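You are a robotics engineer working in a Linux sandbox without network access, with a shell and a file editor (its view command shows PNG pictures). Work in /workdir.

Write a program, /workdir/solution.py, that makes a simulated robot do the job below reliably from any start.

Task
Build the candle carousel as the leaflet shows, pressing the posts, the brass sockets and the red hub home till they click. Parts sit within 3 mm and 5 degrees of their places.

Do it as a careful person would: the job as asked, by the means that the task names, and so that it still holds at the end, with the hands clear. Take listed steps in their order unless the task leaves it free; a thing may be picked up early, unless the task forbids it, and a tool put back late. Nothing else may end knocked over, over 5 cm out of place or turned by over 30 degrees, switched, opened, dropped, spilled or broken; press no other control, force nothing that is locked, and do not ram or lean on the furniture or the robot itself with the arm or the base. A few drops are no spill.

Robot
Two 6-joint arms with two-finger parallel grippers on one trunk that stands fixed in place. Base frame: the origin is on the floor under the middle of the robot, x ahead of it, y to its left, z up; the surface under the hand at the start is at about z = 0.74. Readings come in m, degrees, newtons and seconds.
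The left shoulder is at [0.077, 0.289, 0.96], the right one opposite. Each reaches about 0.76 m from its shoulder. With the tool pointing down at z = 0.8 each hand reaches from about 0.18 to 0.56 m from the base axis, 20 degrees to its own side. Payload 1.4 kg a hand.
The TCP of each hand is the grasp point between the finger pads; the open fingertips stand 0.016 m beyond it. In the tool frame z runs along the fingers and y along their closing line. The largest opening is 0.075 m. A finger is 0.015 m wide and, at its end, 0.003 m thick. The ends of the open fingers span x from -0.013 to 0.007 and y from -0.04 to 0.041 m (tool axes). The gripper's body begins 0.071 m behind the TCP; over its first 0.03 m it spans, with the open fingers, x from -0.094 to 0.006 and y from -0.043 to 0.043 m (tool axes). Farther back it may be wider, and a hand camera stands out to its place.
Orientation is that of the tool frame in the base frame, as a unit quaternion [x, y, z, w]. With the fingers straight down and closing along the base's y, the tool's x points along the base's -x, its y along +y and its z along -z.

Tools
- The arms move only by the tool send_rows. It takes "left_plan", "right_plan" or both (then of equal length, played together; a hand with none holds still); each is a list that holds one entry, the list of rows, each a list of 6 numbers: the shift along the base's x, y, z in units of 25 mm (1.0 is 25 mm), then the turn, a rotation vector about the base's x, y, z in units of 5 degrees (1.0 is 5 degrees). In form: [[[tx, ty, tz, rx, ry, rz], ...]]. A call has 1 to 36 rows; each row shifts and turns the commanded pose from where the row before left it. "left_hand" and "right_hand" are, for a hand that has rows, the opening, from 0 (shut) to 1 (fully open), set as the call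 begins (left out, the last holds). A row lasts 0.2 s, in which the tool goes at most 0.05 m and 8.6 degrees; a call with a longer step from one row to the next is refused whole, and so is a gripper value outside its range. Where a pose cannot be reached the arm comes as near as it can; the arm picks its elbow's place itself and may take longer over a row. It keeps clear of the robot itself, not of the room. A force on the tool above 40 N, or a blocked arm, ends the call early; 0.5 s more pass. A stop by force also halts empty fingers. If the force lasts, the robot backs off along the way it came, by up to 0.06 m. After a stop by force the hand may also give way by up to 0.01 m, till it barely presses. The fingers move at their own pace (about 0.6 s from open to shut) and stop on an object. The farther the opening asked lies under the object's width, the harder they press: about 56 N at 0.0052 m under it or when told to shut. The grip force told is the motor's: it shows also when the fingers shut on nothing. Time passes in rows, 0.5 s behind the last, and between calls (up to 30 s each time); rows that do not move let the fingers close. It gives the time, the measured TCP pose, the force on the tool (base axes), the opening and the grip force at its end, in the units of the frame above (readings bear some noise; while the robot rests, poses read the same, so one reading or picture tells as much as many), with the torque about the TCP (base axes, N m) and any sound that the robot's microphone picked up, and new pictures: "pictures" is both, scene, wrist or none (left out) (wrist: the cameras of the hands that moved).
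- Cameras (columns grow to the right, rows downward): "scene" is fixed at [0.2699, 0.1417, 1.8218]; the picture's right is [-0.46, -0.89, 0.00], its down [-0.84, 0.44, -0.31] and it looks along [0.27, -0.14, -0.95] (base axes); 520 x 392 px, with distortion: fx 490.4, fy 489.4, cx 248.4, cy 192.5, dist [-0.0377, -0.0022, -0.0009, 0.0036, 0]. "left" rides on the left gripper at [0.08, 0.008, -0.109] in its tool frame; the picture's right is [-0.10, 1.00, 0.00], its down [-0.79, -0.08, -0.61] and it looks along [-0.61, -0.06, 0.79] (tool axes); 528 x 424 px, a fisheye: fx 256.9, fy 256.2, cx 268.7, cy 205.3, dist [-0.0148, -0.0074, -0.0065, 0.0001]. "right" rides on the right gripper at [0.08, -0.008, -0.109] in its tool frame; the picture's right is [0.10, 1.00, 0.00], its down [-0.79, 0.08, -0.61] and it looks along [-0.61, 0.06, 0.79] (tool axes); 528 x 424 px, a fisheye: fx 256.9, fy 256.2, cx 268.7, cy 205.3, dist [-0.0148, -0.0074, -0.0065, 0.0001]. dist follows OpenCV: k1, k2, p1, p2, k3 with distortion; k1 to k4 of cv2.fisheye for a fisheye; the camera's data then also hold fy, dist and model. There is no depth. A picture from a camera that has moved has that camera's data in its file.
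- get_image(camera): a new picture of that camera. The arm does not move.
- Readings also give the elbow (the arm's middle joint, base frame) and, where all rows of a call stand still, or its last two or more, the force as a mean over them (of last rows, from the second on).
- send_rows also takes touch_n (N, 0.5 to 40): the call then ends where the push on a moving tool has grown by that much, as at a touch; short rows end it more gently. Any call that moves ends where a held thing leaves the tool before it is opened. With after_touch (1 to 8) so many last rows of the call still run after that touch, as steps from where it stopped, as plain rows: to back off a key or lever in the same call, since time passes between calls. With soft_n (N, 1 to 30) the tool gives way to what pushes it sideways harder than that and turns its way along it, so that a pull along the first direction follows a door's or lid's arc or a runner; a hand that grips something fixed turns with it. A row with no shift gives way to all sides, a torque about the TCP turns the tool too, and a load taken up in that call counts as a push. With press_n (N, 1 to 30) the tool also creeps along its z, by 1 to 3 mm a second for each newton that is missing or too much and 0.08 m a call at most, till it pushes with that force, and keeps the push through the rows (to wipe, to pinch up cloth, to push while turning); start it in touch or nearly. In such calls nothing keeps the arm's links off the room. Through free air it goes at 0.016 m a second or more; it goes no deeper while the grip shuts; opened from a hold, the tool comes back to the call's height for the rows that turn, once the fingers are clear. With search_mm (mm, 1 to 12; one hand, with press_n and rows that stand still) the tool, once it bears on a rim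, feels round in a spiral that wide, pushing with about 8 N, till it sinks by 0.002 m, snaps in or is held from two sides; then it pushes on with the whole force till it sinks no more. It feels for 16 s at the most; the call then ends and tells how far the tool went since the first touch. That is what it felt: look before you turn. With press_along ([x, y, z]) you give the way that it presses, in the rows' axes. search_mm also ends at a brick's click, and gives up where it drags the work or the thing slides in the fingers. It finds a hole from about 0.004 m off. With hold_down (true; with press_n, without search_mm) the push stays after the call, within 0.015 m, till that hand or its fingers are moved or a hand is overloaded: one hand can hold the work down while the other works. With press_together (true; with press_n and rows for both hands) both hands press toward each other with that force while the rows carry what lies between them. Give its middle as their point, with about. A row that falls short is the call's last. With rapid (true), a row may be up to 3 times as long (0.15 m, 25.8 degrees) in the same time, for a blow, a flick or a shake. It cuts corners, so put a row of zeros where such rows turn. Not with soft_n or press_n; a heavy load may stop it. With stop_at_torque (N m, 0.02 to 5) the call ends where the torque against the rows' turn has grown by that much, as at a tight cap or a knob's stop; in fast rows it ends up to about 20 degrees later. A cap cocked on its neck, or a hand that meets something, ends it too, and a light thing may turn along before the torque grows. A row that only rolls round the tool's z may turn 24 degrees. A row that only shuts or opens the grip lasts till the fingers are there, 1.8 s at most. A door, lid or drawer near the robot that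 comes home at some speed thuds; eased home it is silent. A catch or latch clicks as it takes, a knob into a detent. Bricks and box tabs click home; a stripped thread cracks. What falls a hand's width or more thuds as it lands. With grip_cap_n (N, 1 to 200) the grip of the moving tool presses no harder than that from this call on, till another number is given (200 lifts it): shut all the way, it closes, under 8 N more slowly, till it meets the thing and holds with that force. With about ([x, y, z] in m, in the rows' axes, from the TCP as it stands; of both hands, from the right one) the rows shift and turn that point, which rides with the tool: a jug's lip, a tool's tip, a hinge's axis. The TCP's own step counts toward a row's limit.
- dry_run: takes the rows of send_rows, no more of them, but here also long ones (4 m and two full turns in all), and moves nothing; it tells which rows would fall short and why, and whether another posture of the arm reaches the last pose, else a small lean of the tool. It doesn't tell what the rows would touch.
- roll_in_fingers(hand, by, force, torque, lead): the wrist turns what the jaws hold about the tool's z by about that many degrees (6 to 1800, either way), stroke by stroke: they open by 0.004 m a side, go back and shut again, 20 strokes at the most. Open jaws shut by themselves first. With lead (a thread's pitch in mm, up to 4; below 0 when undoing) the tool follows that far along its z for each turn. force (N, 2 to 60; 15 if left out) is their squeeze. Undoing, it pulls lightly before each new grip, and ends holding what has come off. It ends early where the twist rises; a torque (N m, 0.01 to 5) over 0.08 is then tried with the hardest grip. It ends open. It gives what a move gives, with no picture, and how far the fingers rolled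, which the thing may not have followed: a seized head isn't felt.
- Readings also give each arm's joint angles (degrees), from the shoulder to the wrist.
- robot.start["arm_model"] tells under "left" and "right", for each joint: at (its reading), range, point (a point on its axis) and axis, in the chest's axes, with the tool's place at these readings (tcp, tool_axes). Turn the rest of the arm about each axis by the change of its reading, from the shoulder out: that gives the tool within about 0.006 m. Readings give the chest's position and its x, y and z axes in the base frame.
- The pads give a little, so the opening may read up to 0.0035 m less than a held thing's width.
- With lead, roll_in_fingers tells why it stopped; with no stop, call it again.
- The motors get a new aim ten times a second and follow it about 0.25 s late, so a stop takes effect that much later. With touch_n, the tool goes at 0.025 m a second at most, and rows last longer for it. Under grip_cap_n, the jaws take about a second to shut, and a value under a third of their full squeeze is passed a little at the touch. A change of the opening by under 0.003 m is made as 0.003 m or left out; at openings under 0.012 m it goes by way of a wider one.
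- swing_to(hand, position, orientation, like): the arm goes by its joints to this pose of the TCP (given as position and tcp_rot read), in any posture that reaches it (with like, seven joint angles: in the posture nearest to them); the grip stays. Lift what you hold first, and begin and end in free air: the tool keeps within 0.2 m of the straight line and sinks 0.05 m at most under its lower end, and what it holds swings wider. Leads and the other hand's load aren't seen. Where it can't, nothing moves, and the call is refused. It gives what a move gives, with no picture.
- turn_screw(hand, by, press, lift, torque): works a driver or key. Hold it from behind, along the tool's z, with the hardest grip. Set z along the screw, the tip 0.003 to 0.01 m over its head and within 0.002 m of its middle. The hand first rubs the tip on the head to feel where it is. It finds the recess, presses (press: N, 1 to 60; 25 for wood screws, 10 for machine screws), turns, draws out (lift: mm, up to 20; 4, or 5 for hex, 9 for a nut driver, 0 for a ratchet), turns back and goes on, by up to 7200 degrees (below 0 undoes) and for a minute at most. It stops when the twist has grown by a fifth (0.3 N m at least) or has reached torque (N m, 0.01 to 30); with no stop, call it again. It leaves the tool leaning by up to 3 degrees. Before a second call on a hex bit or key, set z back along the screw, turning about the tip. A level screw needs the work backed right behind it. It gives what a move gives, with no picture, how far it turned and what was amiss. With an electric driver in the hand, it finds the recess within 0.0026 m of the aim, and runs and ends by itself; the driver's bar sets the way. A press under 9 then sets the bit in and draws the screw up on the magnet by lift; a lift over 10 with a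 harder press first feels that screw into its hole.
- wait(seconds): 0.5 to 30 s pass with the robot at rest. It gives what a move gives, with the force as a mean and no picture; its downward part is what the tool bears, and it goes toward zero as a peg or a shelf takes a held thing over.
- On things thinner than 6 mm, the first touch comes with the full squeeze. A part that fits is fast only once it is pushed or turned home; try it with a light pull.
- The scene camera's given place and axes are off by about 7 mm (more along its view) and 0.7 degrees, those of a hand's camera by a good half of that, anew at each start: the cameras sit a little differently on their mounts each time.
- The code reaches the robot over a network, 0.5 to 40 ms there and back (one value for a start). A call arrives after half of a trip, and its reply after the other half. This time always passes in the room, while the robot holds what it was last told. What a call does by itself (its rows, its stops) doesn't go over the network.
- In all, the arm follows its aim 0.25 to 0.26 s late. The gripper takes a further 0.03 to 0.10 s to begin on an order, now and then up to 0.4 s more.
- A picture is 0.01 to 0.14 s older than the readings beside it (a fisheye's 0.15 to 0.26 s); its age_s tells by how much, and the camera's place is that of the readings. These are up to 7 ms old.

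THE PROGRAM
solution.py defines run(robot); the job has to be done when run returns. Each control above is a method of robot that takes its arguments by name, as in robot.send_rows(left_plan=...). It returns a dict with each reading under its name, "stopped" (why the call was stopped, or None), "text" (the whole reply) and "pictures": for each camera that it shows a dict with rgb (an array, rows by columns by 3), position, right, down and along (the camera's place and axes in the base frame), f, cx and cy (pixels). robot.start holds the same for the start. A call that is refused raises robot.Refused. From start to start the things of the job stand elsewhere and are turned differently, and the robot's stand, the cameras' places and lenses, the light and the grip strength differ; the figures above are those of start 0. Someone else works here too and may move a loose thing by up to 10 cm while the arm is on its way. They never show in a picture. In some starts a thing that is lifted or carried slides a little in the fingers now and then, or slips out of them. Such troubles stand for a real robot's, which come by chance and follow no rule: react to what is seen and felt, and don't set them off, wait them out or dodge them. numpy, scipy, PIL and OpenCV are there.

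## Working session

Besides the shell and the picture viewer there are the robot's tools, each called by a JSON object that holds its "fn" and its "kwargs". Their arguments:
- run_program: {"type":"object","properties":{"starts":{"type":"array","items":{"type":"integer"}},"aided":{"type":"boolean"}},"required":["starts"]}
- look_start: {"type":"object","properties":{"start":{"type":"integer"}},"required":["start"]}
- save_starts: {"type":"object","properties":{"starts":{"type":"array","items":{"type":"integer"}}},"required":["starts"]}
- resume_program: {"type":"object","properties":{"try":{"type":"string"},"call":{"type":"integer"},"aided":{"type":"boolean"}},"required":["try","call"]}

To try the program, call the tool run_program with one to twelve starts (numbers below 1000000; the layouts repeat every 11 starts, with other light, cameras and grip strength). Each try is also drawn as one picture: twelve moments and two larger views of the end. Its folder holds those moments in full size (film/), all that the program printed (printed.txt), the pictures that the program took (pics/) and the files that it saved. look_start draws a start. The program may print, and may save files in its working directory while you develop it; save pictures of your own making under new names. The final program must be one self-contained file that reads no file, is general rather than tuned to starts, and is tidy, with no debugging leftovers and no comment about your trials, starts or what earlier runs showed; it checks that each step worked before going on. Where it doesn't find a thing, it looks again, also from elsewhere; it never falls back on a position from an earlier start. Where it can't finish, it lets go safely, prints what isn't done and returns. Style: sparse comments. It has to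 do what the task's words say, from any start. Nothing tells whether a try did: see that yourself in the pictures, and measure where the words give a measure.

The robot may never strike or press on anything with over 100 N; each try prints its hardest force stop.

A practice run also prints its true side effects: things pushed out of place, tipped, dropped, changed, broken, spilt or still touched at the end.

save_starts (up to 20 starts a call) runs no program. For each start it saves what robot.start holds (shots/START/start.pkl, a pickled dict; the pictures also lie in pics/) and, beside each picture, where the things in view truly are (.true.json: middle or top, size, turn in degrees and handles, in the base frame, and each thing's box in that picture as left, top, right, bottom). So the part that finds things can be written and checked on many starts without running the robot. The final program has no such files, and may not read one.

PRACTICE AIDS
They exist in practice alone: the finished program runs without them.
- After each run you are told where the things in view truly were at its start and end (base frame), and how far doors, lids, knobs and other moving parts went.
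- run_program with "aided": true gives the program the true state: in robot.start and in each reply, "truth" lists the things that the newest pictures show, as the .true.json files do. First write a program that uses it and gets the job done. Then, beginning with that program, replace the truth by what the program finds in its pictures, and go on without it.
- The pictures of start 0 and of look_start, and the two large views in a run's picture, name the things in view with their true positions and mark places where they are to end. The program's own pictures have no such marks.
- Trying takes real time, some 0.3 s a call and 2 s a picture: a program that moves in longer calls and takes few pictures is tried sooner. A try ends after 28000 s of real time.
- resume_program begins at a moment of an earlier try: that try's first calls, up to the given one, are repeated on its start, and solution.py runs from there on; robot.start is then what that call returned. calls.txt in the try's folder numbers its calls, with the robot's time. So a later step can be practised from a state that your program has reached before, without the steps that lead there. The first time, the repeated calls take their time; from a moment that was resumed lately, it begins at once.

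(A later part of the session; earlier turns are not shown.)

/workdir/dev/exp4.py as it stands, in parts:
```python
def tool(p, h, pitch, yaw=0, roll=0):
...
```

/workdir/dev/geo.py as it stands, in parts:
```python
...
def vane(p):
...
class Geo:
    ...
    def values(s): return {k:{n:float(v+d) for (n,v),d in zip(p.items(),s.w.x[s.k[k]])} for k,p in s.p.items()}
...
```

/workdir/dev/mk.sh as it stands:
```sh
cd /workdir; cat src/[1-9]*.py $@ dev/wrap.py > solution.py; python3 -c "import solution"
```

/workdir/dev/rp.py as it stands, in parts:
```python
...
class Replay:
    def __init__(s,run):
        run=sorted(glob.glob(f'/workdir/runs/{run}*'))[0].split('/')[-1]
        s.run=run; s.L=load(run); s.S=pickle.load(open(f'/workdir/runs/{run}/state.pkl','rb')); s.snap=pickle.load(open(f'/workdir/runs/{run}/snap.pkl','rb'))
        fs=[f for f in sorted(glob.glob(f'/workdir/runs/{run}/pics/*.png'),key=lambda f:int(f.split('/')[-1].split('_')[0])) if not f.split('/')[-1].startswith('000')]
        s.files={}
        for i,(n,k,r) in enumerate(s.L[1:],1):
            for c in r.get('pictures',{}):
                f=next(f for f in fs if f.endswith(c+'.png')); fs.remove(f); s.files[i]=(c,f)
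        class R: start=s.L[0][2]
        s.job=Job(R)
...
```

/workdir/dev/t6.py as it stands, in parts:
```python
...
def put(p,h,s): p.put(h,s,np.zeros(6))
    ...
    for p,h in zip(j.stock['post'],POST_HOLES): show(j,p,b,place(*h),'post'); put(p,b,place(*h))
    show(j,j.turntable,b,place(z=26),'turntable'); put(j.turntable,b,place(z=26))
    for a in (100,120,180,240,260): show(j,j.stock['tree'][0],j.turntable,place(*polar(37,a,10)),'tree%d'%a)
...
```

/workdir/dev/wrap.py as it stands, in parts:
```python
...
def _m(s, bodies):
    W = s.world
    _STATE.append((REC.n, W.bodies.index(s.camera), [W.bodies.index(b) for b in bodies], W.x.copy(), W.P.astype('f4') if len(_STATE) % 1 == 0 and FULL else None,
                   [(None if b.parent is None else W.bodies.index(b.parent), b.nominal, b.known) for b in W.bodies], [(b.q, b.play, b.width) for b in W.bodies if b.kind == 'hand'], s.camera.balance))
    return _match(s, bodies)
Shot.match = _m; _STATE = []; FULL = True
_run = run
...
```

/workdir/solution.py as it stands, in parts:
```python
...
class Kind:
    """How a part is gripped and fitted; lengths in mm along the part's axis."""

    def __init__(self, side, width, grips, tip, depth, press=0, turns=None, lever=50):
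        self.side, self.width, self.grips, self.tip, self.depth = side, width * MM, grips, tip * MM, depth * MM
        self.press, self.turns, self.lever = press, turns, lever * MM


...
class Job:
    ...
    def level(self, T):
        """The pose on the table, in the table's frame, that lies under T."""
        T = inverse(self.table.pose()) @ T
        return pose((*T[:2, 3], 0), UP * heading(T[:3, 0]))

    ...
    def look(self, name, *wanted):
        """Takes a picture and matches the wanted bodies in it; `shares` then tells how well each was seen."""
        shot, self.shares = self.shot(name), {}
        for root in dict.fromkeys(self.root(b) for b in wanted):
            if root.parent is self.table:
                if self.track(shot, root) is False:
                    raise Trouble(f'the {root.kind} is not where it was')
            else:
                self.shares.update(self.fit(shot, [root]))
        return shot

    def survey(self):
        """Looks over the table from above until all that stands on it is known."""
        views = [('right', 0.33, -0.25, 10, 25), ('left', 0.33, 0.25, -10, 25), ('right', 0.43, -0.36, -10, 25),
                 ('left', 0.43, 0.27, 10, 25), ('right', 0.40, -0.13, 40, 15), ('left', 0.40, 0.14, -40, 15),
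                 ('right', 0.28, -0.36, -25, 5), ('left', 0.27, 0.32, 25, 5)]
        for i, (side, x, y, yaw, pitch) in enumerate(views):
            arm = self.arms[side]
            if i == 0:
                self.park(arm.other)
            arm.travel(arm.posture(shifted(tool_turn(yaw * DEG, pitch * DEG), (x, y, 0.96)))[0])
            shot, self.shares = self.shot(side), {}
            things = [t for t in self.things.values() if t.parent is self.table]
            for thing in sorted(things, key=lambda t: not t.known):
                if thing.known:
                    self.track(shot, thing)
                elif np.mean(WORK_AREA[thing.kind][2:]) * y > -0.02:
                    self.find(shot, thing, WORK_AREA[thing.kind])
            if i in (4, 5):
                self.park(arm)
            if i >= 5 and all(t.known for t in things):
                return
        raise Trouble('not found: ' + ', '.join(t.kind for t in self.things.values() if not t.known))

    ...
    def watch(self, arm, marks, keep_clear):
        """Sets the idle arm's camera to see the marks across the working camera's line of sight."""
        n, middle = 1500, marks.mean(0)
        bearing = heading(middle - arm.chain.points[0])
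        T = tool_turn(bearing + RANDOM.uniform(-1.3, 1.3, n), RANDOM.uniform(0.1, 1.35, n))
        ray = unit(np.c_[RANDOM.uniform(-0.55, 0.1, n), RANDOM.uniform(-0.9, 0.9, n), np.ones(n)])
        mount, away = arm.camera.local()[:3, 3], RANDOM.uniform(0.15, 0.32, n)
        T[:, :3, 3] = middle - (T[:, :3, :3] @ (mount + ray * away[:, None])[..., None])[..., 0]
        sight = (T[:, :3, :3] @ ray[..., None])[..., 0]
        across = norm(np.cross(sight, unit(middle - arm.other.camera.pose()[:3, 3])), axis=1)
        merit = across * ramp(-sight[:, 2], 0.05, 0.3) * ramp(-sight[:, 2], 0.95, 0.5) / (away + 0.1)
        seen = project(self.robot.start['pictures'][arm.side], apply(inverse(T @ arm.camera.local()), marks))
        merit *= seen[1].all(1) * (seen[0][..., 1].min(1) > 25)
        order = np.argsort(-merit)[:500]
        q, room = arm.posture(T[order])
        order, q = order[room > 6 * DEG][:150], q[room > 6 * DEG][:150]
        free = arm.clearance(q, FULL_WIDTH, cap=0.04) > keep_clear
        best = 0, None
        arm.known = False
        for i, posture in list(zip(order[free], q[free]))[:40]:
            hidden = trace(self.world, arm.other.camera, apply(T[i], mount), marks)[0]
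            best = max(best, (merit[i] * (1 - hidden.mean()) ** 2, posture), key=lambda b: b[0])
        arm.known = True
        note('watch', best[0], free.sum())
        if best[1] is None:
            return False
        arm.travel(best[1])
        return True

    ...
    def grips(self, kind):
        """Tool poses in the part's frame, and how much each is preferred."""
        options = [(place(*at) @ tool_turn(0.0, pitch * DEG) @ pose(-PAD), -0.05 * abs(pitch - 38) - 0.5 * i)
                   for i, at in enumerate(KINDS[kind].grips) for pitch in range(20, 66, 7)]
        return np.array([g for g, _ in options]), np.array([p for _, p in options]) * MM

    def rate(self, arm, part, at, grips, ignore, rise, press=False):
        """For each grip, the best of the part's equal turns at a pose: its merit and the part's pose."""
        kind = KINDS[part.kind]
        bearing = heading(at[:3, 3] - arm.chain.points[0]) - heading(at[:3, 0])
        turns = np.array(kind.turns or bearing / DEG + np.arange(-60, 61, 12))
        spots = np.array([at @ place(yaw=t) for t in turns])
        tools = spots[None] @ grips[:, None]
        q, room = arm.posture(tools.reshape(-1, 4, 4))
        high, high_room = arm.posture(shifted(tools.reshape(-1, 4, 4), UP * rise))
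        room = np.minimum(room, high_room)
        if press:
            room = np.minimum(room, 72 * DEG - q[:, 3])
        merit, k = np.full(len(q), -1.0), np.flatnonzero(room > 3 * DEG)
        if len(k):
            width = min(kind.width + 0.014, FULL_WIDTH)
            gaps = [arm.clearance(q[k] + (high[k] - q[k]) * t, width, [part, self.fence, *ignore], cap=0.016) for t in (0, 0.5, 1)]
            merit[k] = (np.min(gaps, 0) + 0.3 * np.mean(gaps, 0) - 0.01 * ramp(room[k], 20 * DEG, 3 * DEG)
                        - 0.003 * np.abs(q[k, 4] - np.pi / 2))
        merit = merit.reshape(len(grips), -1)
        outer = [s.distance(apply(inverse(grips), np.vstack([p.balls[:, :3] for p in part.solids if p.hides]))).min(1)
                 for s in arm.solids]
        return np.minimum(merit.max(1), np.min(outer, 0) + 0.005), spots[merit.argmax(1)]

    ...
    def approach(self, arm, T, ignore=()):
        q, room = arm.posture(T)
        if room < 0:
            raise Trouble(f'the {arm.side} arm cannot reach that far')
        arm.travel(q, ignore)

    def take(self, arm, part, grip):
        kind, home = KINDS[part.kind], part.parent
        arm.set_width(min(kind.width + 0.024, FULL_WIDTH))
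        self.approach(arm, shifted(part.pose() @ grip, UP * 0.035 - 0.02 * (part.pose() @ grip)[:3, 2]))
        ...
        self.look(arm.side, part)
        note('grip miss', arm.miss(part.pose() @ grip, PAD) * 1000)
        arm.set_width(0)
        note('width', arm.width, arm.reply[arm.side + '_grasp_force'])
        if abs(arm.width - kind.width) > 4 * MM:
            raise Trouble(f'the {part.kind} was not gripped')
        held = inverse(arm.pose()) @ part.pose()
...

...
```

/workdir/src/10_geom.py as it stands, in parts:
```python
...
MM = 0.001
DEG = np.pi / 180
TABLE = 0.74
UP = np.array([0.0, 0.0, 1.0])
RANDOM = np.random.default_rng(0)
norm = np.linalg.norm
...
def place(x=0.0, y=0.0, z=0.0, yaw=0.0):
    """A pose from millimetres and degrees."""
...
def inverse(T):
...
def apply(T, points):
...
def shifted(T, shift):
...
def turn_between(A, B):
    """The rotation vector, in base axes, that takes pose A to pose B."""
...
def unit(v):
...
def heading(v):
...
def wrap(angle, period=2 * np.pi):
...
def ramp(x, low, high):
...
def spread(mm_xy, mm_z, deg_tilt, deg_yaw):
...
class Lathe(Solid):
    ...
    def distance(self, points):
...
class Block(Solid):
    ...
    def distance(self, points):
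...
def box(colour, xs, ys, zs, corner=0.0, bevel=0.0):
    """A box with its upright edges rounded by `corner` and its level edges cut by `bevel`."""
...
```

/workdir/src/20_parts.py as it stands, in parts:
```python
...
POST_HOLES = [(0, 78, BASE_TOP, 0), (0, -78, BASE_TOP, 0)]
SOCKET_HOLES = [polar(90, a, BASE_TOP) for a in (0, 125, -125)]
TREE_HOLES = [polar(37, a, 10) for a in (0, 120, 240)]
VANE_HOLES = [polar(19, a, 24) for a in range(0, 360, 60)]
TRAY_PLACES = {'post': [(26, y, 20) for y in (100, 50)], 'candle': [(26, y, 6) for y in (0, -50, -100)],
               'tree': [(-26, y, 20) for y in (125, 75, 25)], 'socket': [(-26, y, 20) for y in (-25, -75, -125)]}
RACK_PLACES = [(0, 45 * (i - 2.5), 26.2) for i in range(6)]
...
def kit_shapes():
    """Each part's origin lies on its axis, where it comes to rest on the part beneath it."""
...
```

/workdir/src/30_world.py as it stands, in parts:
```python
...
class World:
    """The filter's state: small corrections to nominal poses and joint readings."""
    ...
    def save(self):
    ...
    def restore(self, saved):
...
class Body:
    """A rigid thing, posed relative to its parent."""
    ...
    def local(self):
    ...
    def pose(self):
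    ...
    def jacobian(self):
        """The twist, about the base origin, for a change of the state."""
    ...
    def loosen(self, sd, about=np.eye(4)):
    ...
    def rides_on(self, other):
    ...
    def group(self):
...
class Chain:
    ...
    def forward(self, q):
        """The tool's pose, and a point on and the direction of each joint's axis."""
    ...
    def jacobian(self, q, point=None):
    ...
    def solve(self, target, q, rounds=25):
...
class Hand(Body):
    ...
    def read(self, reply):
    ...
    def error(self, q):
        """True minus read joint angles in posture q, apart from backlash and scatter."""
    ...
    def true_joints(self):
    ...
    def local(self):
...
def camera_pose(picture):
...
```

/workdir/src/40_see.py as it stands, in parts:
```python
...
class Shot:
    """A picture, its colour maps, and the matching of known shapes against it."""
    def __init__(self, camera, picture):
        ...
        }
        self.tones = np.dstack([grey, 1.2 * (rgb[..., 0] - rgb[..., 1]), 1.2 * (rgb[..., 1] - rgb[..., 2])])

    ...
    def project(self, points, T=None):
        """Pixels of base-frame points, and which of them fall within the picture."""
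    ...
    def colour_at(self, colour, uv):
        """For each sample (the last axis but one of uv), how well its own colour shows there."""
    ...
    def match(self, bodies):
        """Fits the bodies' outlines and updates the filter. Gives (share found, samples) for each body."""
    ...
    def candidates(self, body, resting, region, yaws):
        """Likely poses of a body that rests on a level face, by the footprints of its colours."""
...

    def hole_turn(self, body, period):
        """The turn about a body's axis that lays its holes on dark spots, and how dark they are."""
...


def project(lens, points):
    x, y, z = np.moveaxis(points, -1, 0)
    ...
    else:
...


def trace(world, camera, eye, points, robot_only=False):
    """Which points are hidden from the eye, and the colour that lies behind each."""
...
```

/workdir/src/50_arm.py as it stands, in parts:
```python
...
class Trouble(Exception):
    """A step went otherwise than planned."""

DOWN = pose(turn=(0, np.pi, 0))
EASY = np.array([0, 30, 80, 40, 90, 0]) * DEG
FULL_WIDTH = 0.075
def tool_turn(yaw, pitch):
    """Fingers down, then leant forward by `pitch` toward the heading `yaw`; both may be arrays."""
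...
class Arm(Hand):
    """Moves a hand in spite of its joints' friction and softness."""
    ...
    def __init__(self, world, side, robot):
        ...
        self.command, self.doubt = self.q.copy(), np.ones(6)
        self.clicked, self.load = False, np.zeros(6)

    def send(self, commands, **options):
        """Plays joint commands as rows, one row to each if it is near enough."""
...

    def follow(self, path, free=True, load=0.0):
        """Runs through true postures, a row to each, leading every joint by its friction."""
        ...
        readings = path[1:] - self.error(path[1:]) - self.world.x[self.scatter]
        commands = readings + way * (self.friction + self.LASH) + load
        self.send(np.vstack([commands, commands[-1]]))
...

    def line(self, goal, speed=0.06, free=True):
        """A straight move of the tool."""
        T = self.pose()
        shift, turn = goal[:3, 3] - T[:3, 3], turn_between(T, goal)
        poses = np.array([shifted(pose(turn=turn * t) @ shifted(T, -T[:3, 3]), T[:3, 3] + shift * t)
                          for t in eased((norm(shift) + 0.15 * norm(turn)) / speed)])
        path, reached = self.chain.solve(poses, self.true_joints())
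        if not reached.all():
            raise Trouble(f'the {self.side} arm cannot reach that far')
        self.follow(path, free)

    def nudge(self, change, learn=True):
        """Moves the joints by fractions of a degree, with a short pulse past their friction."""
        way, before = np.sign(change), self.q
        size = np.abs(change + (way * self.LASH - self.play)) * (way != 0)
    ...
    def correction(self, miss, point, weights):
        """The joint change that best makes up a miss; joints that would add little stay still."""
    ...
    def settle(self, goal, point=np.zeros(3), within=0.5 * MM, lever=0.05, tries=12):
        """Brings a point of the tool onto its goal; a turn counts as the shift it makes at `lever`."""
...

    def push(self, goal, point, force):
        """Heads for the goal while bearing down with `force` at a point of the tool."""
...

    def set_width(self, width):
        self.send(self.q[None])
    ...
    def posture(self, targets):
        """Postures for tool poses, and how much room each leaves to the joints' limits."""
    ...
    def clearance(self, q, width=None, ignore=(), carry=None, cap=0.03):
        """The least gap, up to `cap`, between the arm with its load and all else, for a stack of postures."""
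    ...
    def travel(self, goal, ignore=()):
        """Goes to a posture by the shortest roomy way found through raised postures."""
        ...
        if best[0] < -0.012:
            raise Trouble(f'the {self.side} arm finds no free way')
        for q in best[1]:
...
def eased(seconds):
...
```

View /workdir/view/a.png

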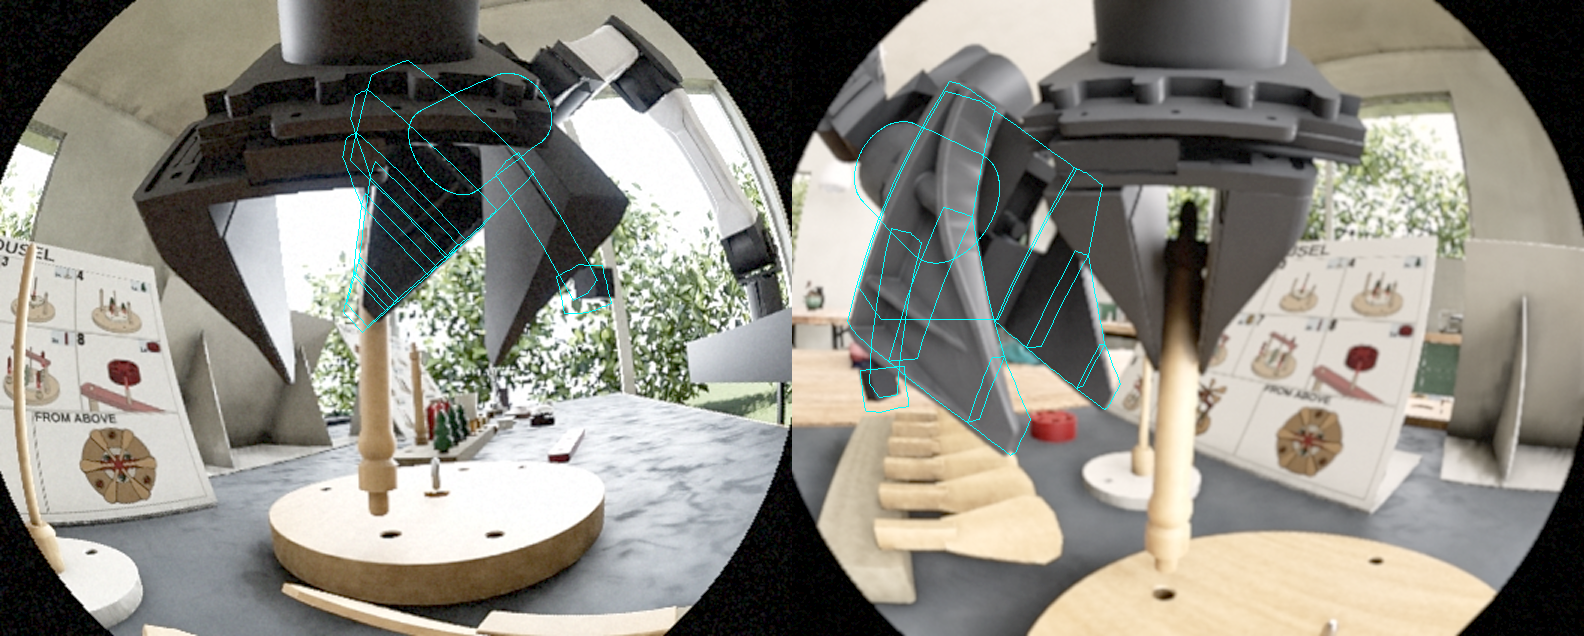

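```bash
cd /workdir; export OMP_NUM_THREADS=1
python3 - <<'E'
import re
p='/workdir/src/50_arm.py'; s=open(p).read()
a=s.index('    def push(self'); b=s.index('    def set_width')
s=s[:a]+'''    def push(self, point, force):
        """Bears straight down at a point of the tool, harder and harder up to `force` or a click; then eases off."""
        rest = self.command
        J = self.chain.jacobian(self.true_joints(), apply(self.pose(), point))
        give = -J[2] * (1 / self.STIFFNESS + self.SAG)
        steps = int(force * norm(J[:3] @ give) / 0.013) + 1
        self.clicked = False
        for i in range(steps):
            self.send(rest + give * force * (i + np.array([[0.35], [0.7], [1], [1]])) / steps)
            note('push', force * (i + 1) / steps, self.reply[self.side + '_contact_force'], self.pose()[:3, 3] * 1000, self.clicked)
            if self.clicked:
                break
        self.send(np.linspace(self.command, self.q, i + 3)[1:])

'''+s[b:]
s=s.replace("self.clicked, self.load = False, np.zeros(6)","self.clicked = False")
s=s.replace("def follow(self, path, free=True, load=0.0):","def follow(self, path, free=True):").replace(" + way * (self.friction + self.LASH) + load"," + way * (self.friction + self.LASH)")
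a=s.index('    def line(self'); b=s.index('    def nudge')
s=s[:a]+'''    def line(self, goal, speed=0.06, free=True):
        """A straight move of the tool."""
        T = self.pose()
        shift, turn = goal[:3, 3] - T[:3, 3], turn_between(T, goal)
        self.trace(np.array([shifted(pose(turn=turn * t) @ shifted(T, -T[:3, 3]), T[:3, 3] + shift * t)
                             for t in eased((norm(shift) + 0.15 * norm(turn)) / speed)]), free)

    def trace(self, poses, free=True):
        path, reached = self.chain.solve(poses, self.true_joints())
        if not reached.all():
            raise Trouble(f'the {self.side} arm cannot reach that far')
        self.follow(path, free)

'''.replace('self.trace','self.glide').replace('def trace','def glide')+s[b:]
open(p,'w').write(s)

p='/workdir/src/40_see.py'; s=open(p).read()
s=s.replace("""        self.tones = np.dstack""","""        for name in ('wood', 'brass'):
            self.maps[name] = np.maximum(self.maps[name], 0.7 * ramp(picture['rgb'].min(2).astype(np.float32), 215, 240))
        self.tones = np.dstack""")
a=s.index('    def hole_turn'); b=s.index('def project(lens')
s=s[:a]+'''    def best_turn(self, body, period):
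        """The turn about a body's axis that best explains its holes and riders; also its score, and that of no turn."""
        spots = np.array([(0, 0, 0), (2, 0, 0), (-2, 0, 0), (0, 2, 0), (0, -2, 0)]) * MM
        to_body, marks, colours = inverse(body.pose()), [], []
        riders = [b for b in body.group() if b.parent is body and b.known]
        for part, solid in [(body, s) for s in body.solids if s.colour == 'hole'] + [(b, b.solids[1]) for b in riders if b.kind in ('tree', 'vane')]:
            middle = apply(to_body @ part.pose(), solid.middle)
            if part is not body or all(norm(b.local()[:2, 3] - middle[:2]) > 5 * MM for b in riders):
                marks += list(middle + spots)
                colours += [solid.colour] * len(spots)
        turns = np.arange(-period // 2, period // 2)
        points = np.concatenate([apply(body.pose() @ place(yaw=t), np.array(marks)) for t in turns])
        uv, seen = self.project(points)
        seen &= ~trace(self.world, self.camera, self.camera.pose()[:3, 3], points, robot_only=True)[0]
        shown = self.colour_at(np.array(colours), uv.reshape(len(turns), -1, 2))
        scores = np.where(seen.reshape(shown.shape), shown, 0.15).mean(1)
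        best = (scores - 0.0004 * np.abs(turns)).argmax()
        return turns[best], scores[best], scores[len(turns) // 2]


'''+s[b:]
open(p,'w').write(s)
E
cat > src/60_job.py <<'E'
# ---------------------------------------------------------------- the job

class Kind:
    """How a part is gripped and fitted; lengths in mm along the part's axis."""

    def __init__(self, side, width, grips, tip, gates, press=0, turns=None, lever=25):
        self.side, self.width, self.grips, self.tip = side, width * MM, grips, tip * MM
        self.gates, self.depth = np.array(gates) * MM, gates[0] * MM
        self.press, self.turns, self.lever = press, turns, lever * MM
        self.opening = min(self.width + 0.016, FULL_WIDTH)


KINDS = {
    'post': Kind('right', 15, [(0, 0, z, 0) for z in (75, 90)], -12, [12], press=34, lever=50),
    'turntable': Kind('left', 7, [(0, 0, z, 0) for z in (80, 95, 110)], 0, [24], lever=50),
    'tree': Kind('right', 23.8, [(0, 0, 13, 0)], -6, [6]),
    'bar': Kind('right', 26, [(0, y, 11.5, 90) for y in (-30, -15)], 0, [43.5, 17.5], turns=(0, 180), lever=78),
    'socket': Kind('right', 20.8, [(0, 0, 15, 0)], -10, [10], press=34),
    'candle': Kind('right', 14, [(0, 0, z, 0) for z in (40, 50)], 0, [14]),
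    'hub': Kind('left', 58, [(0, 0, 13, 0)], 0, [16], press=34),
    'vane': Kind('left', 10, [(x, 0, 12, 0) for x in (14, 8)], -17, [17], turns=(0,)),
}
PAD = np.array([0, 0, 7 * MM])
WORK_AREA = {'base': (0.3, 0.66, -0.22, 0.14), 'tray': (0.4, 0.7, -0.52, -0.18), 'rack': (0.18, 0.55, 0.08, 0.42),
             'turntable': (0.38, 0.72, 0.0, 0.36), 'hub': (0.36, 0.7, 0.12, 0.47), 'bar': (0.24, 0.56, -0.48, -0.1)}
SEARCH_TURNS = {'tray': np.arange(-42, 43, 3), 'rack': np.arange(-51, 52, 3), 'bar': np.arange(-90, 90, 5)}
HOLE_PERIOD = {'base': 360, 'turntable': 120, 'hub': 60}
SLIDE = np.array([1.5 * MM, 0.25 * MM, 1.5 * MM, 0.6 * DEG, 2 * DEG, 0.6 * DEG])
U = np.array([1e3, 1e3, 1e3, 57.3, 57.3, 57.3])


def note(*words):
    pass


class Job:
    def __init__(self, robot):
        self.robot, world, shapes = robot, World(), kit_shapes()
        self.world, self.shares = world, {}
        self.arms = {side: Arm(world, side, robot) for side in ('left', 'right')}
        self.arms['left'].other, self.arms['right'].other = self.arms['right'], self.arms['left']
        scene = Body(world, 'camera', (), None, camera_pose(robot.start['pictures']['scene']), spread(6, 10, 0.7, 0.7))
        self.cameras = {'scene': scene, **{side: arm.camera for side, arm in self.arms.items()}}
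        self.table = Body(world, 'table', (), None, pose((0.5, 0, TABLE)), spread(0, 1.5, 0.1, 0))
        self.fence = Body(world, 'fence', [box(None, (700, 900), (-700, 600), (740, 1020)),
                                           box(None, (400, 900), (-900, -545), (740, 835))])
        self.things = {kind: Body(world, kind, shapes[kind], self.table, sd=np.zeros(6)) for kind in WORK_AREA}
        for thing in self.things.values():
            thing.known = False
        self.base, self.turntable, self.hub = (self.things[k] for k in ('base', 'turntable', 'hub'))
        self.stock = {kind: [Body(world, kind, shapes[kind], self.things['tray'], place(*p), spread(0.4, 0.3, 0.7, 0))
                             for p in places] for kind, places in TRAY_PLACES.items()}
        self.stock['vane'] = [Body(world, 'vane', shapes['vane'], self.things['rack'], place(*p) @ pose(turn=(0, 2 * DEG, 0)),
                                   spread(0.4, 0.3, 0.7, 1)) for p in RACK_PLACES]

    # -------------------------------------------------------- looking

    def shot(self, name):
        return Shot(self.cameras[name], self.robot.get_image(camera=name)['pictures'][name])

    def fit(self, shot, bodies):
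        """Matches a group. Gives the share of its outlines that was found (None if out of view) and each body's."""
        saved, shares, quality = self.world.save(), {}, None
        while bodies:
            result = shot.match(bodies)
            note('fit', shot, bodies, result)
            shares.update({b: share for b, (share, count) in zip(bodies, result) if count > 10})
            total = sum(count for _, count in result)
            if quality is None and total > 20:
                quality = sum(share * count for share, count in result) / total - 0.05 * max(shot.surprise - 6, 0)
            bad = [b for b in bodies if shares.get(b, 1) < 0.35]
            if total > 20 and quality >= 0.35 and not bad:
                break
            self.world.restore(saved)
            if total <= 20 or quality < 0.35:
                break
            bodies = [b for b in bodies if b not in bad]
        return quality, shares

    def track(self, shot, thing):
        """Follows a thing, also if it has shifted. Gives the share of it that was seen, or None if it is out of view."""
        before = self.world.save()
        quality, shares = self.fit(shot, thing.group())
        if quality is not None and quality < 0.68:
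            first = self.world.save()
            self.world.restore(before)
            if thing.parent is self.table:
                thing.loosen(spread(7, 0, 0, 3))
                if self.turntable.parent is thing:
                    self.turntable.loosen(spread(0, 0, 0, 8))
            else:
                self.slide(thing, np.array([3, 1, 3, 1, 4, 1]))
            second, second_shares = self.fit(shot, thing.group())
            if second is not None and second > max(quality + 0.1, 0.45):
                note('shifted', thing.kind, quality, second)
                quality, shares = second, second_shares
            else:
                self.world.restore(first)
        if quality is not None and quality < 0.45 and thing.parent is self.table:
            x, y = thing.pose()[:2, 3]
            found = self.find(shot, thing, (x - 0.14, x + 0.14, y - 0.14, y + 0.14))
            if found:
                return found
        self.shares.update(shares)
        return quality

    def find(self, shot, thing, region):
        saved = self.world.save()
        for score, T in shot.candidates(thing, pose(UP * TABLE), region, SEARCH_TURNS.get(thing.kind, [0])):
            if score < 0.35:
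                break
            if thing.known and thing.kind in HOLE_PERIOD:
                T[:3, :3] = thing.pose()[:3, :3]
            thing.put(self.table, self.level(T), spread(6, 0.2, 0.1, 4))
            if thing.kind in HOLE_PERIOD:
                shot.match([thing])
                turn, dark, _ = shot.best_turn(thing, HOLE_PERIOD[thing.kind])
                T = thing.pose() @ place(yaw=turn)
                self.world.restore(saved)
                note('holes', thing.kind, turn, dark)
                if dark < 0.4:
                    continue
                thing.put(self.table, self.level(T), spread(6, 0.2, 0.1, 4))
            quality, shares = self.fit(shot, thing.group())
            note('find', thing.kind, score, T[:3, 3], quality, list(shares.values()))
            if (quality or 0) > 0.6 and shares.get(thing, 0) > 0.5 and min(shares.values()) > 0.2:
                self.shares.update(shares)
                return quality
            self.world.restore(saved)

    def level(self, T):
        """The pose on the table, in the table's frame, that lies under T."""
        T = inverse(self.table.pose()) @ T
        return pose((*T[:2, 3], 0), UP * heading(T[:3, 0]))

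    def root(self, body):
        while body.parent is not self.table and body.parent not in self.arms.values():
            body = body.parent
        return body

    def slide(self, part, scale=1.0):
        """Allows for a held part's having slid between the pads."""
        part.loosen(SLIDE * scale, inverse(part.local()) @ pose(PAD))

    def look(self, name, *wanted):
        """Takes a picture and matches the wanted bodies in it; `shares` then tells how well each was seen."""
        shot, self.shares = self.shot(name), {}
        for root in dict.fromkeys(self.root(b) for b in wanted):
            before = root.pose()
            quality = self.track(shot, root)
            if root.parent is self.table and quality is not None:
                if quality < 0.35 or norm(root.pose()[:3, 3] - before[:3, 3]) > 0.02:
                    raise Trouble(f'the {root.kind} is not where it was')
        return shot

    def survey(self):
        """Looks over the table from above until all that stands on it is known."""
        views = [('right', 0.33, -0.25, 10, 25), ('left', 0.33, 0.25, -10, 25), ('right', 0.43, -0.36, -10, 25),
                 ('left', 0.43, 0.27, 10, 25), ('right', 0.40, -0.13, 40, 15), ('left', 0.40, 0.14, -40, 15),
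                 ('right', 0.28, -0.36, -25, 5), ('left', 0.27, 0.32, 25, 5)]
        for i, (side, x, y, yaw, pitch) in enumerate(views):
            arm = self.arms[side]
            if i == 0:
                self.park(arm.other)
            arm.travel(arm.posture(shifted(tool_turn(yaw * DEG, pitch * DEG), (x, y, 0.96)))[0])
            shot, self.shares = self.shot(side), {}
            things = [t for t in self.things.values() if t.parent is self.table]
            for thing in sorted(things, key=lambda t: not t.known):
                if thing.known:
                    self.track(shot, thing)
                elif np.mean(WORK_AREA[thing.kind][2:]) * y > -0.02:
                    self.find(shot, thing, WORK_AREA[thing.kind])
            if i in (4, 5):
                self.park(arm)
            if i >= 5 and all(t.known for t in things):
                return
        raise Trouble('not found: ' + ', '.join(t.kind for t in self.things.values() if not t.known))

    def park(self, arm):
        way = 1 if arm.side == 'left' else -1
        q = arm.posture(shifted(tool_turn(way * 0.5, 0.1), (0.24, way * 0.43, 0.98)))[0]
        if np.abs(q - arm.true_joints()).max() > 0.1:
            arm.travel(q)

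    def watch(self, arm, marks, part, shifts):
        """Sets the idle arm's camera to see the marks across the working camera's line of sight.

        It keeps clear of the working hand at each of its coming shifts."""
        n, middle, worker = 2500, marks.mean(0), arm.other
        bearing = heading(middle - arm.chain.points[0])
        T = tool_turn(bearing + RANDOM.uniform(-1.3, 1.3, n), RANDOM.uniform(0.1, 1.35, n))
        ray = unit(np.c_[RANDOM.uniform(-0.55, 0.1, n), RANDOM.uniform(-0.9, 0.9, n), np.ones(n)])
        mount, away = arm.camera.local()[:3, 3], RANDOM.uniform(0.15, 0.34, n)
        T[:, :3, 3] = middle - (T[:, :3, :3] @ (mount + ray * away[:, None])[..., None])[..., 0]
        sight = (T[:, :3, :3] @ ray[..., None])[..., 0]
        across = norm(np.cross(sight, unit(middle - worker.camera.pose()[:3, 3])), axis=1)
        merit = across * ramp(-sight[:, 2], 0.05, 0.3) * ramp(-sight[:, 2], 0.95, 0.5) / (away + 0.1)
        seen = project(self.robot.start['pictures'][arm.side], apply(inverse(T @ arm.camera.local()), marks))
        merit *= seen[1].all(1) * (seen[0][..., 1].min(1) > 25)
        order = np.argsort(-merit)[:1200]
        q, room = arm.posture(T[order])
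        order, q = order[room > 6 * DEG][:400], q[room > 6 * DEG][:400]
        here, now = worker.pose(), worker.q
        for shift in [np.zeros(3), *shifts]:
            worker.q = worker.chain.solve(shifted(here, shift), now)[0] - worker.error(now)
            free = arm.clearance(q, FULL_WIDTH, cap=0.03) > 0.028 if len(q) else []
            order, q = order[free], q[free]
        worker.q = now
        arm.known = part.known = False
        hidden = np.array([trace(self.world, worker.camera, apply(T[i], mount), marks)[0].mean() for i in order[:60]])
        arm.known = part.known = True
        merit = merit[order[:60]] * (1 - hidden) ** 2
        note('watch', merit.max() if len(merit) else None, len(q))
        for i in np.argsort(-merit)[:4]:
            try:
                arm.travel(q[i])
                return True
            except NoWay:
                pass
        return False

    # -------------------------------------------------------- planning

    def grips(self, kind):
        """Tool poses in the part's frame, and how much each is preferred."""
        best = 28 if KINDS[kind].press else 38
        options = [(place(*at) @ tool_turn(0.0, pitch * DEG) @ pose(-PAD), -0.06 * abs(pitch - best) - 0.5 * i)
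                   for i, at in enumerate(KINDS[kind].grips) for pitch in range(24, 62, 4)]
        return np.array([g for g, _ in options]), np.array([p for _, p in options]) * MM

    def rate(self, arm, part, at, grips, ignore, rise, turns=None):
        """For each grip, the best of the part's equal turns at a pose: its merit and the part's pose."""
        kind = KINDS[part.kind]
        bearing = heading(at[:3, 3] - arm.chain.points[0]) - heading(at[:3, 0])
        turns = np.array(turns or kind.turns or bearing / DEG + np.arange(-60, 61, 10))
        spots = np.array([at @ place(yaw=t) for t in turns])
        tools = spots[None] @ grips[:, None]
        q, room = arm.posture(tools.reshape(-1, 4, 4))
        high, high_room = arm.posture(shifted(tools.reshape(-1, 4, 4), UP * rise))
        room = np.minimum(room, high_room)
        if kind.press:
            room = np.minimum(room, 72 * DEG - q[:, 3])
        merit, k = np.full(len(q), -1.0), np.flatnonzero(room > 3 * DEG)
        if len(k):
            gaps = [arm.clearance(q[k] + (high[k] - q[k]) * t, kind.opening, [part, self.fence, *ignore], cap=0.016) for t in (0, 0.5, 1)]
            merit[k] = (np.min(gaps, 0) + 0.3 * np.mean(gaps, 0) - 0.01 * ramp(room[k], 20 * DEG, 3 * DEG)
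                        - 0.003 * np.abs(q[k, 4] - np.pi / 2))
        merit = merit.reshape(len(grips), -1)
        outer = [s.distance(apply(inverse(grips), np.vstack([p.balls[:, :3] for p in part.solids if p.hides]))).min(1)
                 for s in arm.solids]
        return np.minimum(merit.max(1), np.min(outer, 0) + 0.005), spots[merit.argmax(1)]

    def plan(self, arm, part, host, seat):
        """The grip, in the part's frame, that leaves most room both where the part is and where it goes."""
        kind = KINDS[part.kind]
        grips, liking = self.grips(part.kind)
        taking, spots = self.rate(arm, part, part.pose(), grips, [], 0.03)
        fitting, _ = self.rate(arm, part, host.pose() @ seat, grips, [], kind.depth + 0.015)
        i = (np.minimum(taking, fitting) + 0.2 * (taking + fitting) + liking).argmax()
        note('plan', part.kind, i, taking[i] * 1000, fitting[i] * 1000)
        if min(taking[i], fitting[i]) < -4 * MM:
            raise Trouble(f'there is no room to fit the {part.kind}')
        return inverse(part.pose()) @ spots[i] @ grips[i]

    def aim(self, arm, part, host, seat):
        """The seat, turned to suit the grip that the hand has."""
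        grip = inverse(part.local())
        along = heading(grip[:3, 2]) / DEG if KINDS[part.kind].turns is None else 0
        merit, spots = self.rate(arm, part, host.pose() @ seat, (place(yaw=-along) @ grip)[None], [], KINDS[part.kind].depth + 0.015)
        note('aim', merit * 1000)
        if merit[0] < -5 * MM:
            raise Trouble(f'the {part.kind} cannot be fitted from this grip')
        return inverse(host.pose()) @ spots[0] @ place(yaw=-along)

    # -------------------------------------------------------- handling

    def approach(self, arm, T):
        q, room = arm.posture(T)
        if room < 0:
            raise Trouble(f'the {arm.side} arm cannot reach that far')
        arm.travel(q)

    def grasp(self, arm, part, grip):
        kind, home = KINDS[part.kind], self.root(part)
        arm.set_width(kind.opening)
        self.approach(arm, shifted(part.pose() @ grip, UP * 0.035 - 0.02 * (part.pose() @ grip)[:3, 2]))
        self.look(arm.side, part)
        arm.line(shifted(part.pose() @ grip, UP * 0.022))
        self.look(arm.side, part)
        arm.settle(shifted(part.pose() @ grip, UP * 0.02), PAD, 2 * MM)
        arm.line(shifted(part.pose() @ grip, UP * 0.002), 0.03)
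        self.look(arm.side, part)
        arm.settle(part.pose() @ grip, PAD, 0.8 * MM)
        note('grip miss', arm.miss(part.pose() @ grip, PAD) * U)
        held = inverse(arm.pose()) @ part.pose()
        arm.set_width(0)
        note('width', arm.width, arm.reply[arm.side + '_grasp_force'])
        if abs(arm.width - kind.width) > 4 * MM:
            raise Trouble(f'the {part.kind} was not gripped')
        # The pads centre the part and square it to themselves.
        spot = apply(grip, PAD)
        across = held[1, :3] * [1, 1, 0] if kind.turns is None else grip[:3, 1]
        square = pose(turn=np.cross(held[:3, :3] @ unit(across), [0, 1, 0])) @ held
        part.put(arm, shifted(square, apply(held, spot) * [1, 0, 1] - apply(square, spot)), spread(0, 0, 0, 3 * (part.kind in HOLE_PERIOD)))
        self.slide(part)
        if home is not part:
            home.loosen(spread(2, 0, 0, 1))

    def lift(self, arm, part):
        arm.line(shifted(arm.pose(), UP * 0.032), 0.03, free=False)
        self.look(arm.side, part)
        note('in hand', self.world.x[part.k] * U, self.shares.get(part))

    def jostle(self, host, amount=1.0):
        """Allows for the carousel's having been touched."""
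        self.base.loosen(spread(1, 0, 0, 0.5) * amount)
        if host.rides_on(self.turntable):
            self.turntable.loosen(spread(0.2, 0, 0.4, 3) * amount)

    def insert(self, arm, part, host, seat):
        kind = KINDS[part.kind]

        def goal(height):
            return shifted(host.pose() @ seat, UP * height) @ inverse(part.local())

        def tip():
            return apply(part.local(), UP * kind.tip)

        def miss(height):
            return arm.miss(goal(height), tip())

        def look():
            self.look(arm.side, host, part)
            if watched:
                self.look(arm.other.side, host, part)

        def enter(gate, bias):
            for height in (5, 2.5, 2.2, 2.2):
                arm.settle(shifted(goal(gate + height * MM), bias), tip(), (0.4 if height < 5 else 1) * MM, kind.lever)
                look()
                note('hover', miss(gate) * U)
                if height < 5 and norm(miss(gate)[:2] + bias[:2]) < 0.5 * MM:
                    break
            weights, stuck = np.array([1, 1, 0.7, 0.03, 0.03, kind.lever]), 0
            while stuck < 3 and miss(gate)[2] < 2.5 * MM:
                before = miss(gate)
                step = np.r_[0.7 * (before[:2] + bias[:2]), -1.2 * MM, 0.4 * before[3:]]
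                arm.nudge(arm.correction(step, tip(), weights), learn=False)
                stuck += miss(gate)[2] - before[2] < 0.4 * MM
                note('peck', miss(gate) * U)
            self.jostle(host)
            return stuck < 3

        self.approach(arm, goal(kind.depth + 0.02))
        self.slide(part, 0.5)
        self.look(arm.side, host, part)
        arm.line(goal(kind.depth + 0.012))
        mouth = apply(host.pose() @ seat, UP * (kind.tip + kind.depth))
        marks = mouth + np.array([(0, 0, 2), (0, 0, 6), (12, 0, 8), (-12, 0, 8), (0, 12, 8), (0, -12, 8)]) * MM
        watched = self.watch(arm.other, marks, part, [-UP * (kind.depth + 0.012), UP * 0.02])
        look()
        for gate in kind.gates:
            for attempt in range(8):
                if enter(gate, 0.7 * MM * (attempt > 1) * np.array([np.cos(2.4 * attempt), np.sin(2.4 * attempt), 0])):
                    break
                look()
                note('stuck', miss(gate) * U)
                arm.line(goal(gate + 4 * MM), 0.02, free=False)
            else:
                raise Trouble(f'the {part.kind} does not go in')
            self.slide(part, 0.3)
            look()
            note('entered', miss(gate) * U, self.world.x[part.k] * U)
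        arm.line(goal(-1 * MM), 0.015, free=False)
        note('down', miss(0) * U)
        if kind.press or miss(0)[2] < -1 * MM:
            arm.push(tip(), kind.press or 5)
        self.jostle(host, 1.5)
        self.slide(part, 0.7)
        look()
        note('seated', miss(0) * U, self.world.x[part.k] * U, arm.clicked)
        arm.set_width(kind.opening)
        part.put(host, seat, spread(0.5, 3, 2, 0 if part.kind not in HOLE_PERIOD and not kind.turns else 4))
        self.jostle(host)
        arm.line(shifted(arm.pose(), UP * 0.032), 0.04)
        look()
        note('placed', part.kind, self.world.x[part.k] * U, self.shares.get(part), part.pose()[:3, 3] * 1000)
        self.park(arm.other)

    def fit_part(self, part, host, seat):
        arm = self.arms[KINDS[part.kind].side]
        self.park(arm.other)
        self.grasp(arm, part, self.plan(arm, part, host, seat))
        self.lift(arm, part)
        self.insert(arm, part, host, self.aim(arm, part, host, seat))

    def spin(self, arm, host, turn, ideal):
        """Turns the turntable by up to `turn`, with the open fingers either side of a tree or a vane."""
        rotor, handles = self.turntable, [b for b in host.group() if b.parent is host and b.kind in ('tree', 'vane')]
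        if not handles:
            return False
        kind, opening = KINDS[handles[0].kind], KINDS[handles[0].kind].width + (0.011 if host is rotor else 0.018)
        spots = np.array([apply(h.pose() @ place(*kind.grips[0]), UP * 3 * MM) for h in handles]) - host.pose()[:3, 3]
        lag = np.sign(turn) * 0.4 * (opening - kind.width) / norm(spots[0, :2])
        angles = np.linspace(0, turn + lag, int(abs(turn + lag) / (6 * DEG)) + 2)
        which, pitch, share = (a.ravel() for a in np.meshgrid(range(len(handles)), np.arange(40, 62, 5) * DEG, (0.3, 0.5, 0.7)))

        def tools(angle, k):
            spot = apply(pose(turn=UP * angle), spots[which[k]])
            yaw = ideal + np.pi * (host is rotor) + share[k] * (wrap(heading(spots[which[k]].T) - ideal) + angle)
            return shifted(tool_turn(yaw, pitch[k]), host.pose()[:3, 3] + spot) @ pose(-PAD)

        alive, least, nominal, reached = np.arange(len(which)), np.ones(len(which)), rotor.nominal, 0
        for angle in angles:
            rotor.nominal = nominal @ pose(turn=UP * angle)
            q, room = arm.posture(np.concatenate([tools(angle, alive), shifted(tools(angle, alive), UP * 0.025)]))
            gaps = np.where(room > 4 * DEG, arm.clearance(q, opening, [self.fence], cap=0.01), -1).reshape(2, -1).min(0)
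            if gaps.max() < 2 * MM:
                break
            least[alive] = np.minimum(least[alive], gaps)
            alive, reached = alive[gaps >= 2 * MM], angle
        rotor.nominal = nominal
        note('spin', turn / DEG, reached / DEG, lag / DEG, least[alive].max() * 1000)
        if abs(reached) < abs(lag) + 8 * DEG:
            return False
        k = alive[[(least[alive] + 0.002 * share[alive]).argmax()]]
        arm.set_width(opening)
        self.approach(arm, shifted(tools(0, k)[0], UP * 0.025))
        self.look(arm.side, host)
        spots = np.array([apply(h.pose() @ place(*kind.grips[0]), UP * 3 * MM) for h in handles]) - host.pose()[:3, 3]
        arm.settle(shifted(tools(0, k)[0], UP * 0.02), PAD, 1.5 * MM)
        arm.line(tools(0, k)[0], 0.03)
        arm.glide(np.concatenate([tools(reached * t, k) for t in eased(abs(reached) / (25 * DEG))]))
        arm.line(tools(reached - lag, k)[0], 0.02)
        rotor.put(rotor.parent, rotor.local() @ pose(turn=UP * (reached - lag)), spread(0.3, 0.3, 0.5, 7))
        self.jostle(host)
        arm.line(shifted(arm.pose(), UP * 0.028), 0.04)
        self.look(arm.side, host)
        note('spun', self.world.x[rotor.k] * U)
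        return True

    def present(self, arm, host, holes):
        """Turns one of the empty holes to where the arm reaches it well, and gives its seat."""
        middle = host.pose()[:3, 3]
        if host is self.turntable:
            ideal, slack = heading(self.base.pose()[:3, 0]) + 175 * DEG, 35 * DEG
        else:
            ideal, slack = heading(middle - arm.chain.points[0]) - 8 * DEG, 15 * DEG
        seats = [place(*h) for h in holes]
        seats = [s for s in seats if all(norm(b.local()[:3, 3] - s[:3, 3]) > 8 * MM for b in host.group() if b.parent is host)]
        for attempt in range(4):
            turns = np.array([wrap(ideal - heading(host.pose()[:3, :3] @ (s[:3, 3] * [1, 1, 0]))) for s in seats])
            i = (np.abs(turns) - 0.3 * turns * (np.abs(turns) > 60 * DEG - 20 * DEG * (host is self.hub))).argmin()
            note('present', turns / DEG)
            if abs(turns[i]) < slack or attempt == 3 or not self.spin(arm, host, turns[i], ideal):
                return seats[i]

    def build(self):
        left, right = self.arms['left'], self.arms['right']
        self.survey()
        for part, hole in zip(self.stock['post'][::-1], POST_HOLES):
            self.fit_part(part, self.base, place(*hole))
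        self.fit_part(self.turntable, self.base, place(z=26))
        self.park(left)
        for part in self.stock['tree']:
            self.fit_part(part, self.turntable, self.present(right, self.turntable, TREE_HOLES))
        self.fit_part(self.things['bar'], self.base, place(z=152))
        for part, hole in zip(self.stock['socket'], SOCKET_HOLES):
            self.fit_part(part, self.base, place(*hole))
        for part, socket in zip(self.stock['candle'], self.stock['socket']):
            self.fit_part(part, socket, place(z=3.5))
        self.fit_part(self.hub, self.turntable, place(z=153.5))
        for part in self.stock['vane']:
            self.fit_part(part, self.hub, self.present(left, self.hub, VANE_HOLES))
        self.park(left)


def run(robot):
    Job(robot).build()


E
python3 - <<'E'
p='/workdir/src/50_arm.py'; s=open(p).read()
s=s.replace('''DOWN = pose(turn''','''class NoWay(Trouble):
    """No free path was found; nothing has moved."""


DOWN = pose(turn''').replace("raise Trouble(f'the {self.side} arm finds no free way')","raise NoWay(f'the {self.side} arm finds no free way')")
open(p,'w').write(s)
p='/workdir/dev/wrap.py'; s=open(p).read()
s=s.replace("FULL = True","FULL = False").replace("W.P.astype('f4') if len(_STATE) % 1 == 0 and FULL else None","W.P.astype('f4') if not _STATE or _STATE[-1][0] != REC.n else None")
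open(p,'w').write(s)
E
sh dev/mk.sh
```

```text
(no output)
```

{"fn": "run_program", "kwargs": {"starts": [0], "aided": true}}

```text
start 0: the program ran to its end; ended at 152 s after 96 calls; force stops 0; side effects: carousel post1 is still touched; picture: runs/012_start0/film.png
truly, at the start (base frame, m): carousel base middle [0.484, -0.053, 0.765], turned -90.0 degrees; turntable middle [0.603, 0.161, 0.825], turned -97.0 degrees; fir tree middle [0.532, -0.232, 0.785], turned 1.0 degrees; small candle middle [0.586, -0.356, 0.782], turned 1.0 degrees; fir tree middle [0.533, -0.282, 0.785], turned 1.0 degrees; small candle middle [0.587, -0.406, 0.782], turned 1.0 degrees; fir tree middle [0.533, -0.332, 0.785], turned 1.0 degrees; small candle middle [0.587, -0.456, 0.782], turned 1.0 degrees; cross bar middle [0.385, -0.33, 0.746], turned -100.0 degrees; vane middle [0.473, 0.332, 0.766], turned -12.0 degrees; vane middle [0.463, 0.288, 0.766], turned -12.0 degrees; vane middle [0.453, 0.244, 0.766], turned -12.0 degrees; vane middle [0.444, 0.2, 0.766], turned -12.0 degrees; vane middle [0.434, 0.156, 0.766], turned -12.0 degrees; vane middle [0.424, 0.112, 0.766], turned -12.0 degrees; turned post middle [0.584, -0.256, 0.828], turned 1.0 degrees
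truly, at the end (base frame, m): carousel base middle [0.484, -0.053, 0.765], turned -90.0 degrees; turntable middle [0.603, 0.161, 0.825], turned -97.0 degrees; fir tree middle [0.532, -0.232, 0.785], turned 1.0 degrees; small candle middle [0.586, -0.356, 0.782], turned 1.0 degrees; fir tree middle [0.533, -0.282, 0.785], turned 1.0 degrees; small candle middle [0.587, -0.406, 0.782], turned 1.0 degrees; fir tree middle [0.533, -0.332, 0.785], turned 1.0 degrees; small candle middle [0.587, -0.456, 0.782], turned 1.0 degrees; cross bar middle [0.385, -0.33, 0.746], turned -100.0 degrees; vane middle [0.473, 0.332, 0.766], turned -12.0 degrees; vane middle [0.463, 0.288, 0.766], turned -12.0 degrees; vane middle [0.453, 0.244, 0.766], turned -12.0 degrees; vane middle [0.444, 0.2, 0.766], turned -12.0 degrees; vane middle [0.434, 0.156, 0.766], turned -12.0 degrees; vane middle [0.424, 0.112, 0.766], turned -12.0 degrees; turned post middle [0.584, -0.256, 0.828], turned 1.0 degrees
Traceback (most recent call last):
  File "solution.py", line 1522, in run
    try: _run(REC)
         ~~~~^^^^^
  File "solution.py", line 1477, in run
    Job(robot).build()
    ~~~~~~~~~~~~~~~~^^
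  File "solution.py", line 1460, in build
    self.fit_part(part, self.base, place(*hole))
    ~~~~~~~~~~~~~^^^^^^^^^^^^^^^^^^^^^^^^^^^^^^^
  File "solution.py", line 1393, in fit_part
    self.insert(arm, part, host, self.aim(arm, part, host, seat))
    ~~~~~~~~~~~^^^^^^^^^^^^^^^^^^^^^^^^^^^^^^^^^^^^^^^^^^^^^^^^^^
  File "solution.py", line 1375, in insert
    arm.push(tip(), kind.press or 5)
    ~~~~~~~~^^^^^^^^^^^^^^^^^^^^^^^^
  File "solution.py", line 902, in push
    self.send(rest + give * force * (i + np.array([[0.35], [0.7], [1], [1]])) / steps)
    ~~~~~~~~~^^^^^^^^^^^^^^^^^^^^^^^^^^^^^^^^^^^^^^^^^^^^^^^^^^^^^^^^^^^^^^^^^^^^^^^^^
  File "solution.py", line 811, in send
    raise Trouble(f"the {self.side} arm stopped: {self.reply['stopped'] or 'out of reach'}")
<run_path>.Trouble: the right arm stopped: stopped in row 4 (right hand): the arm was blocked; the commanded pose is now the measured one

cpu 16
```

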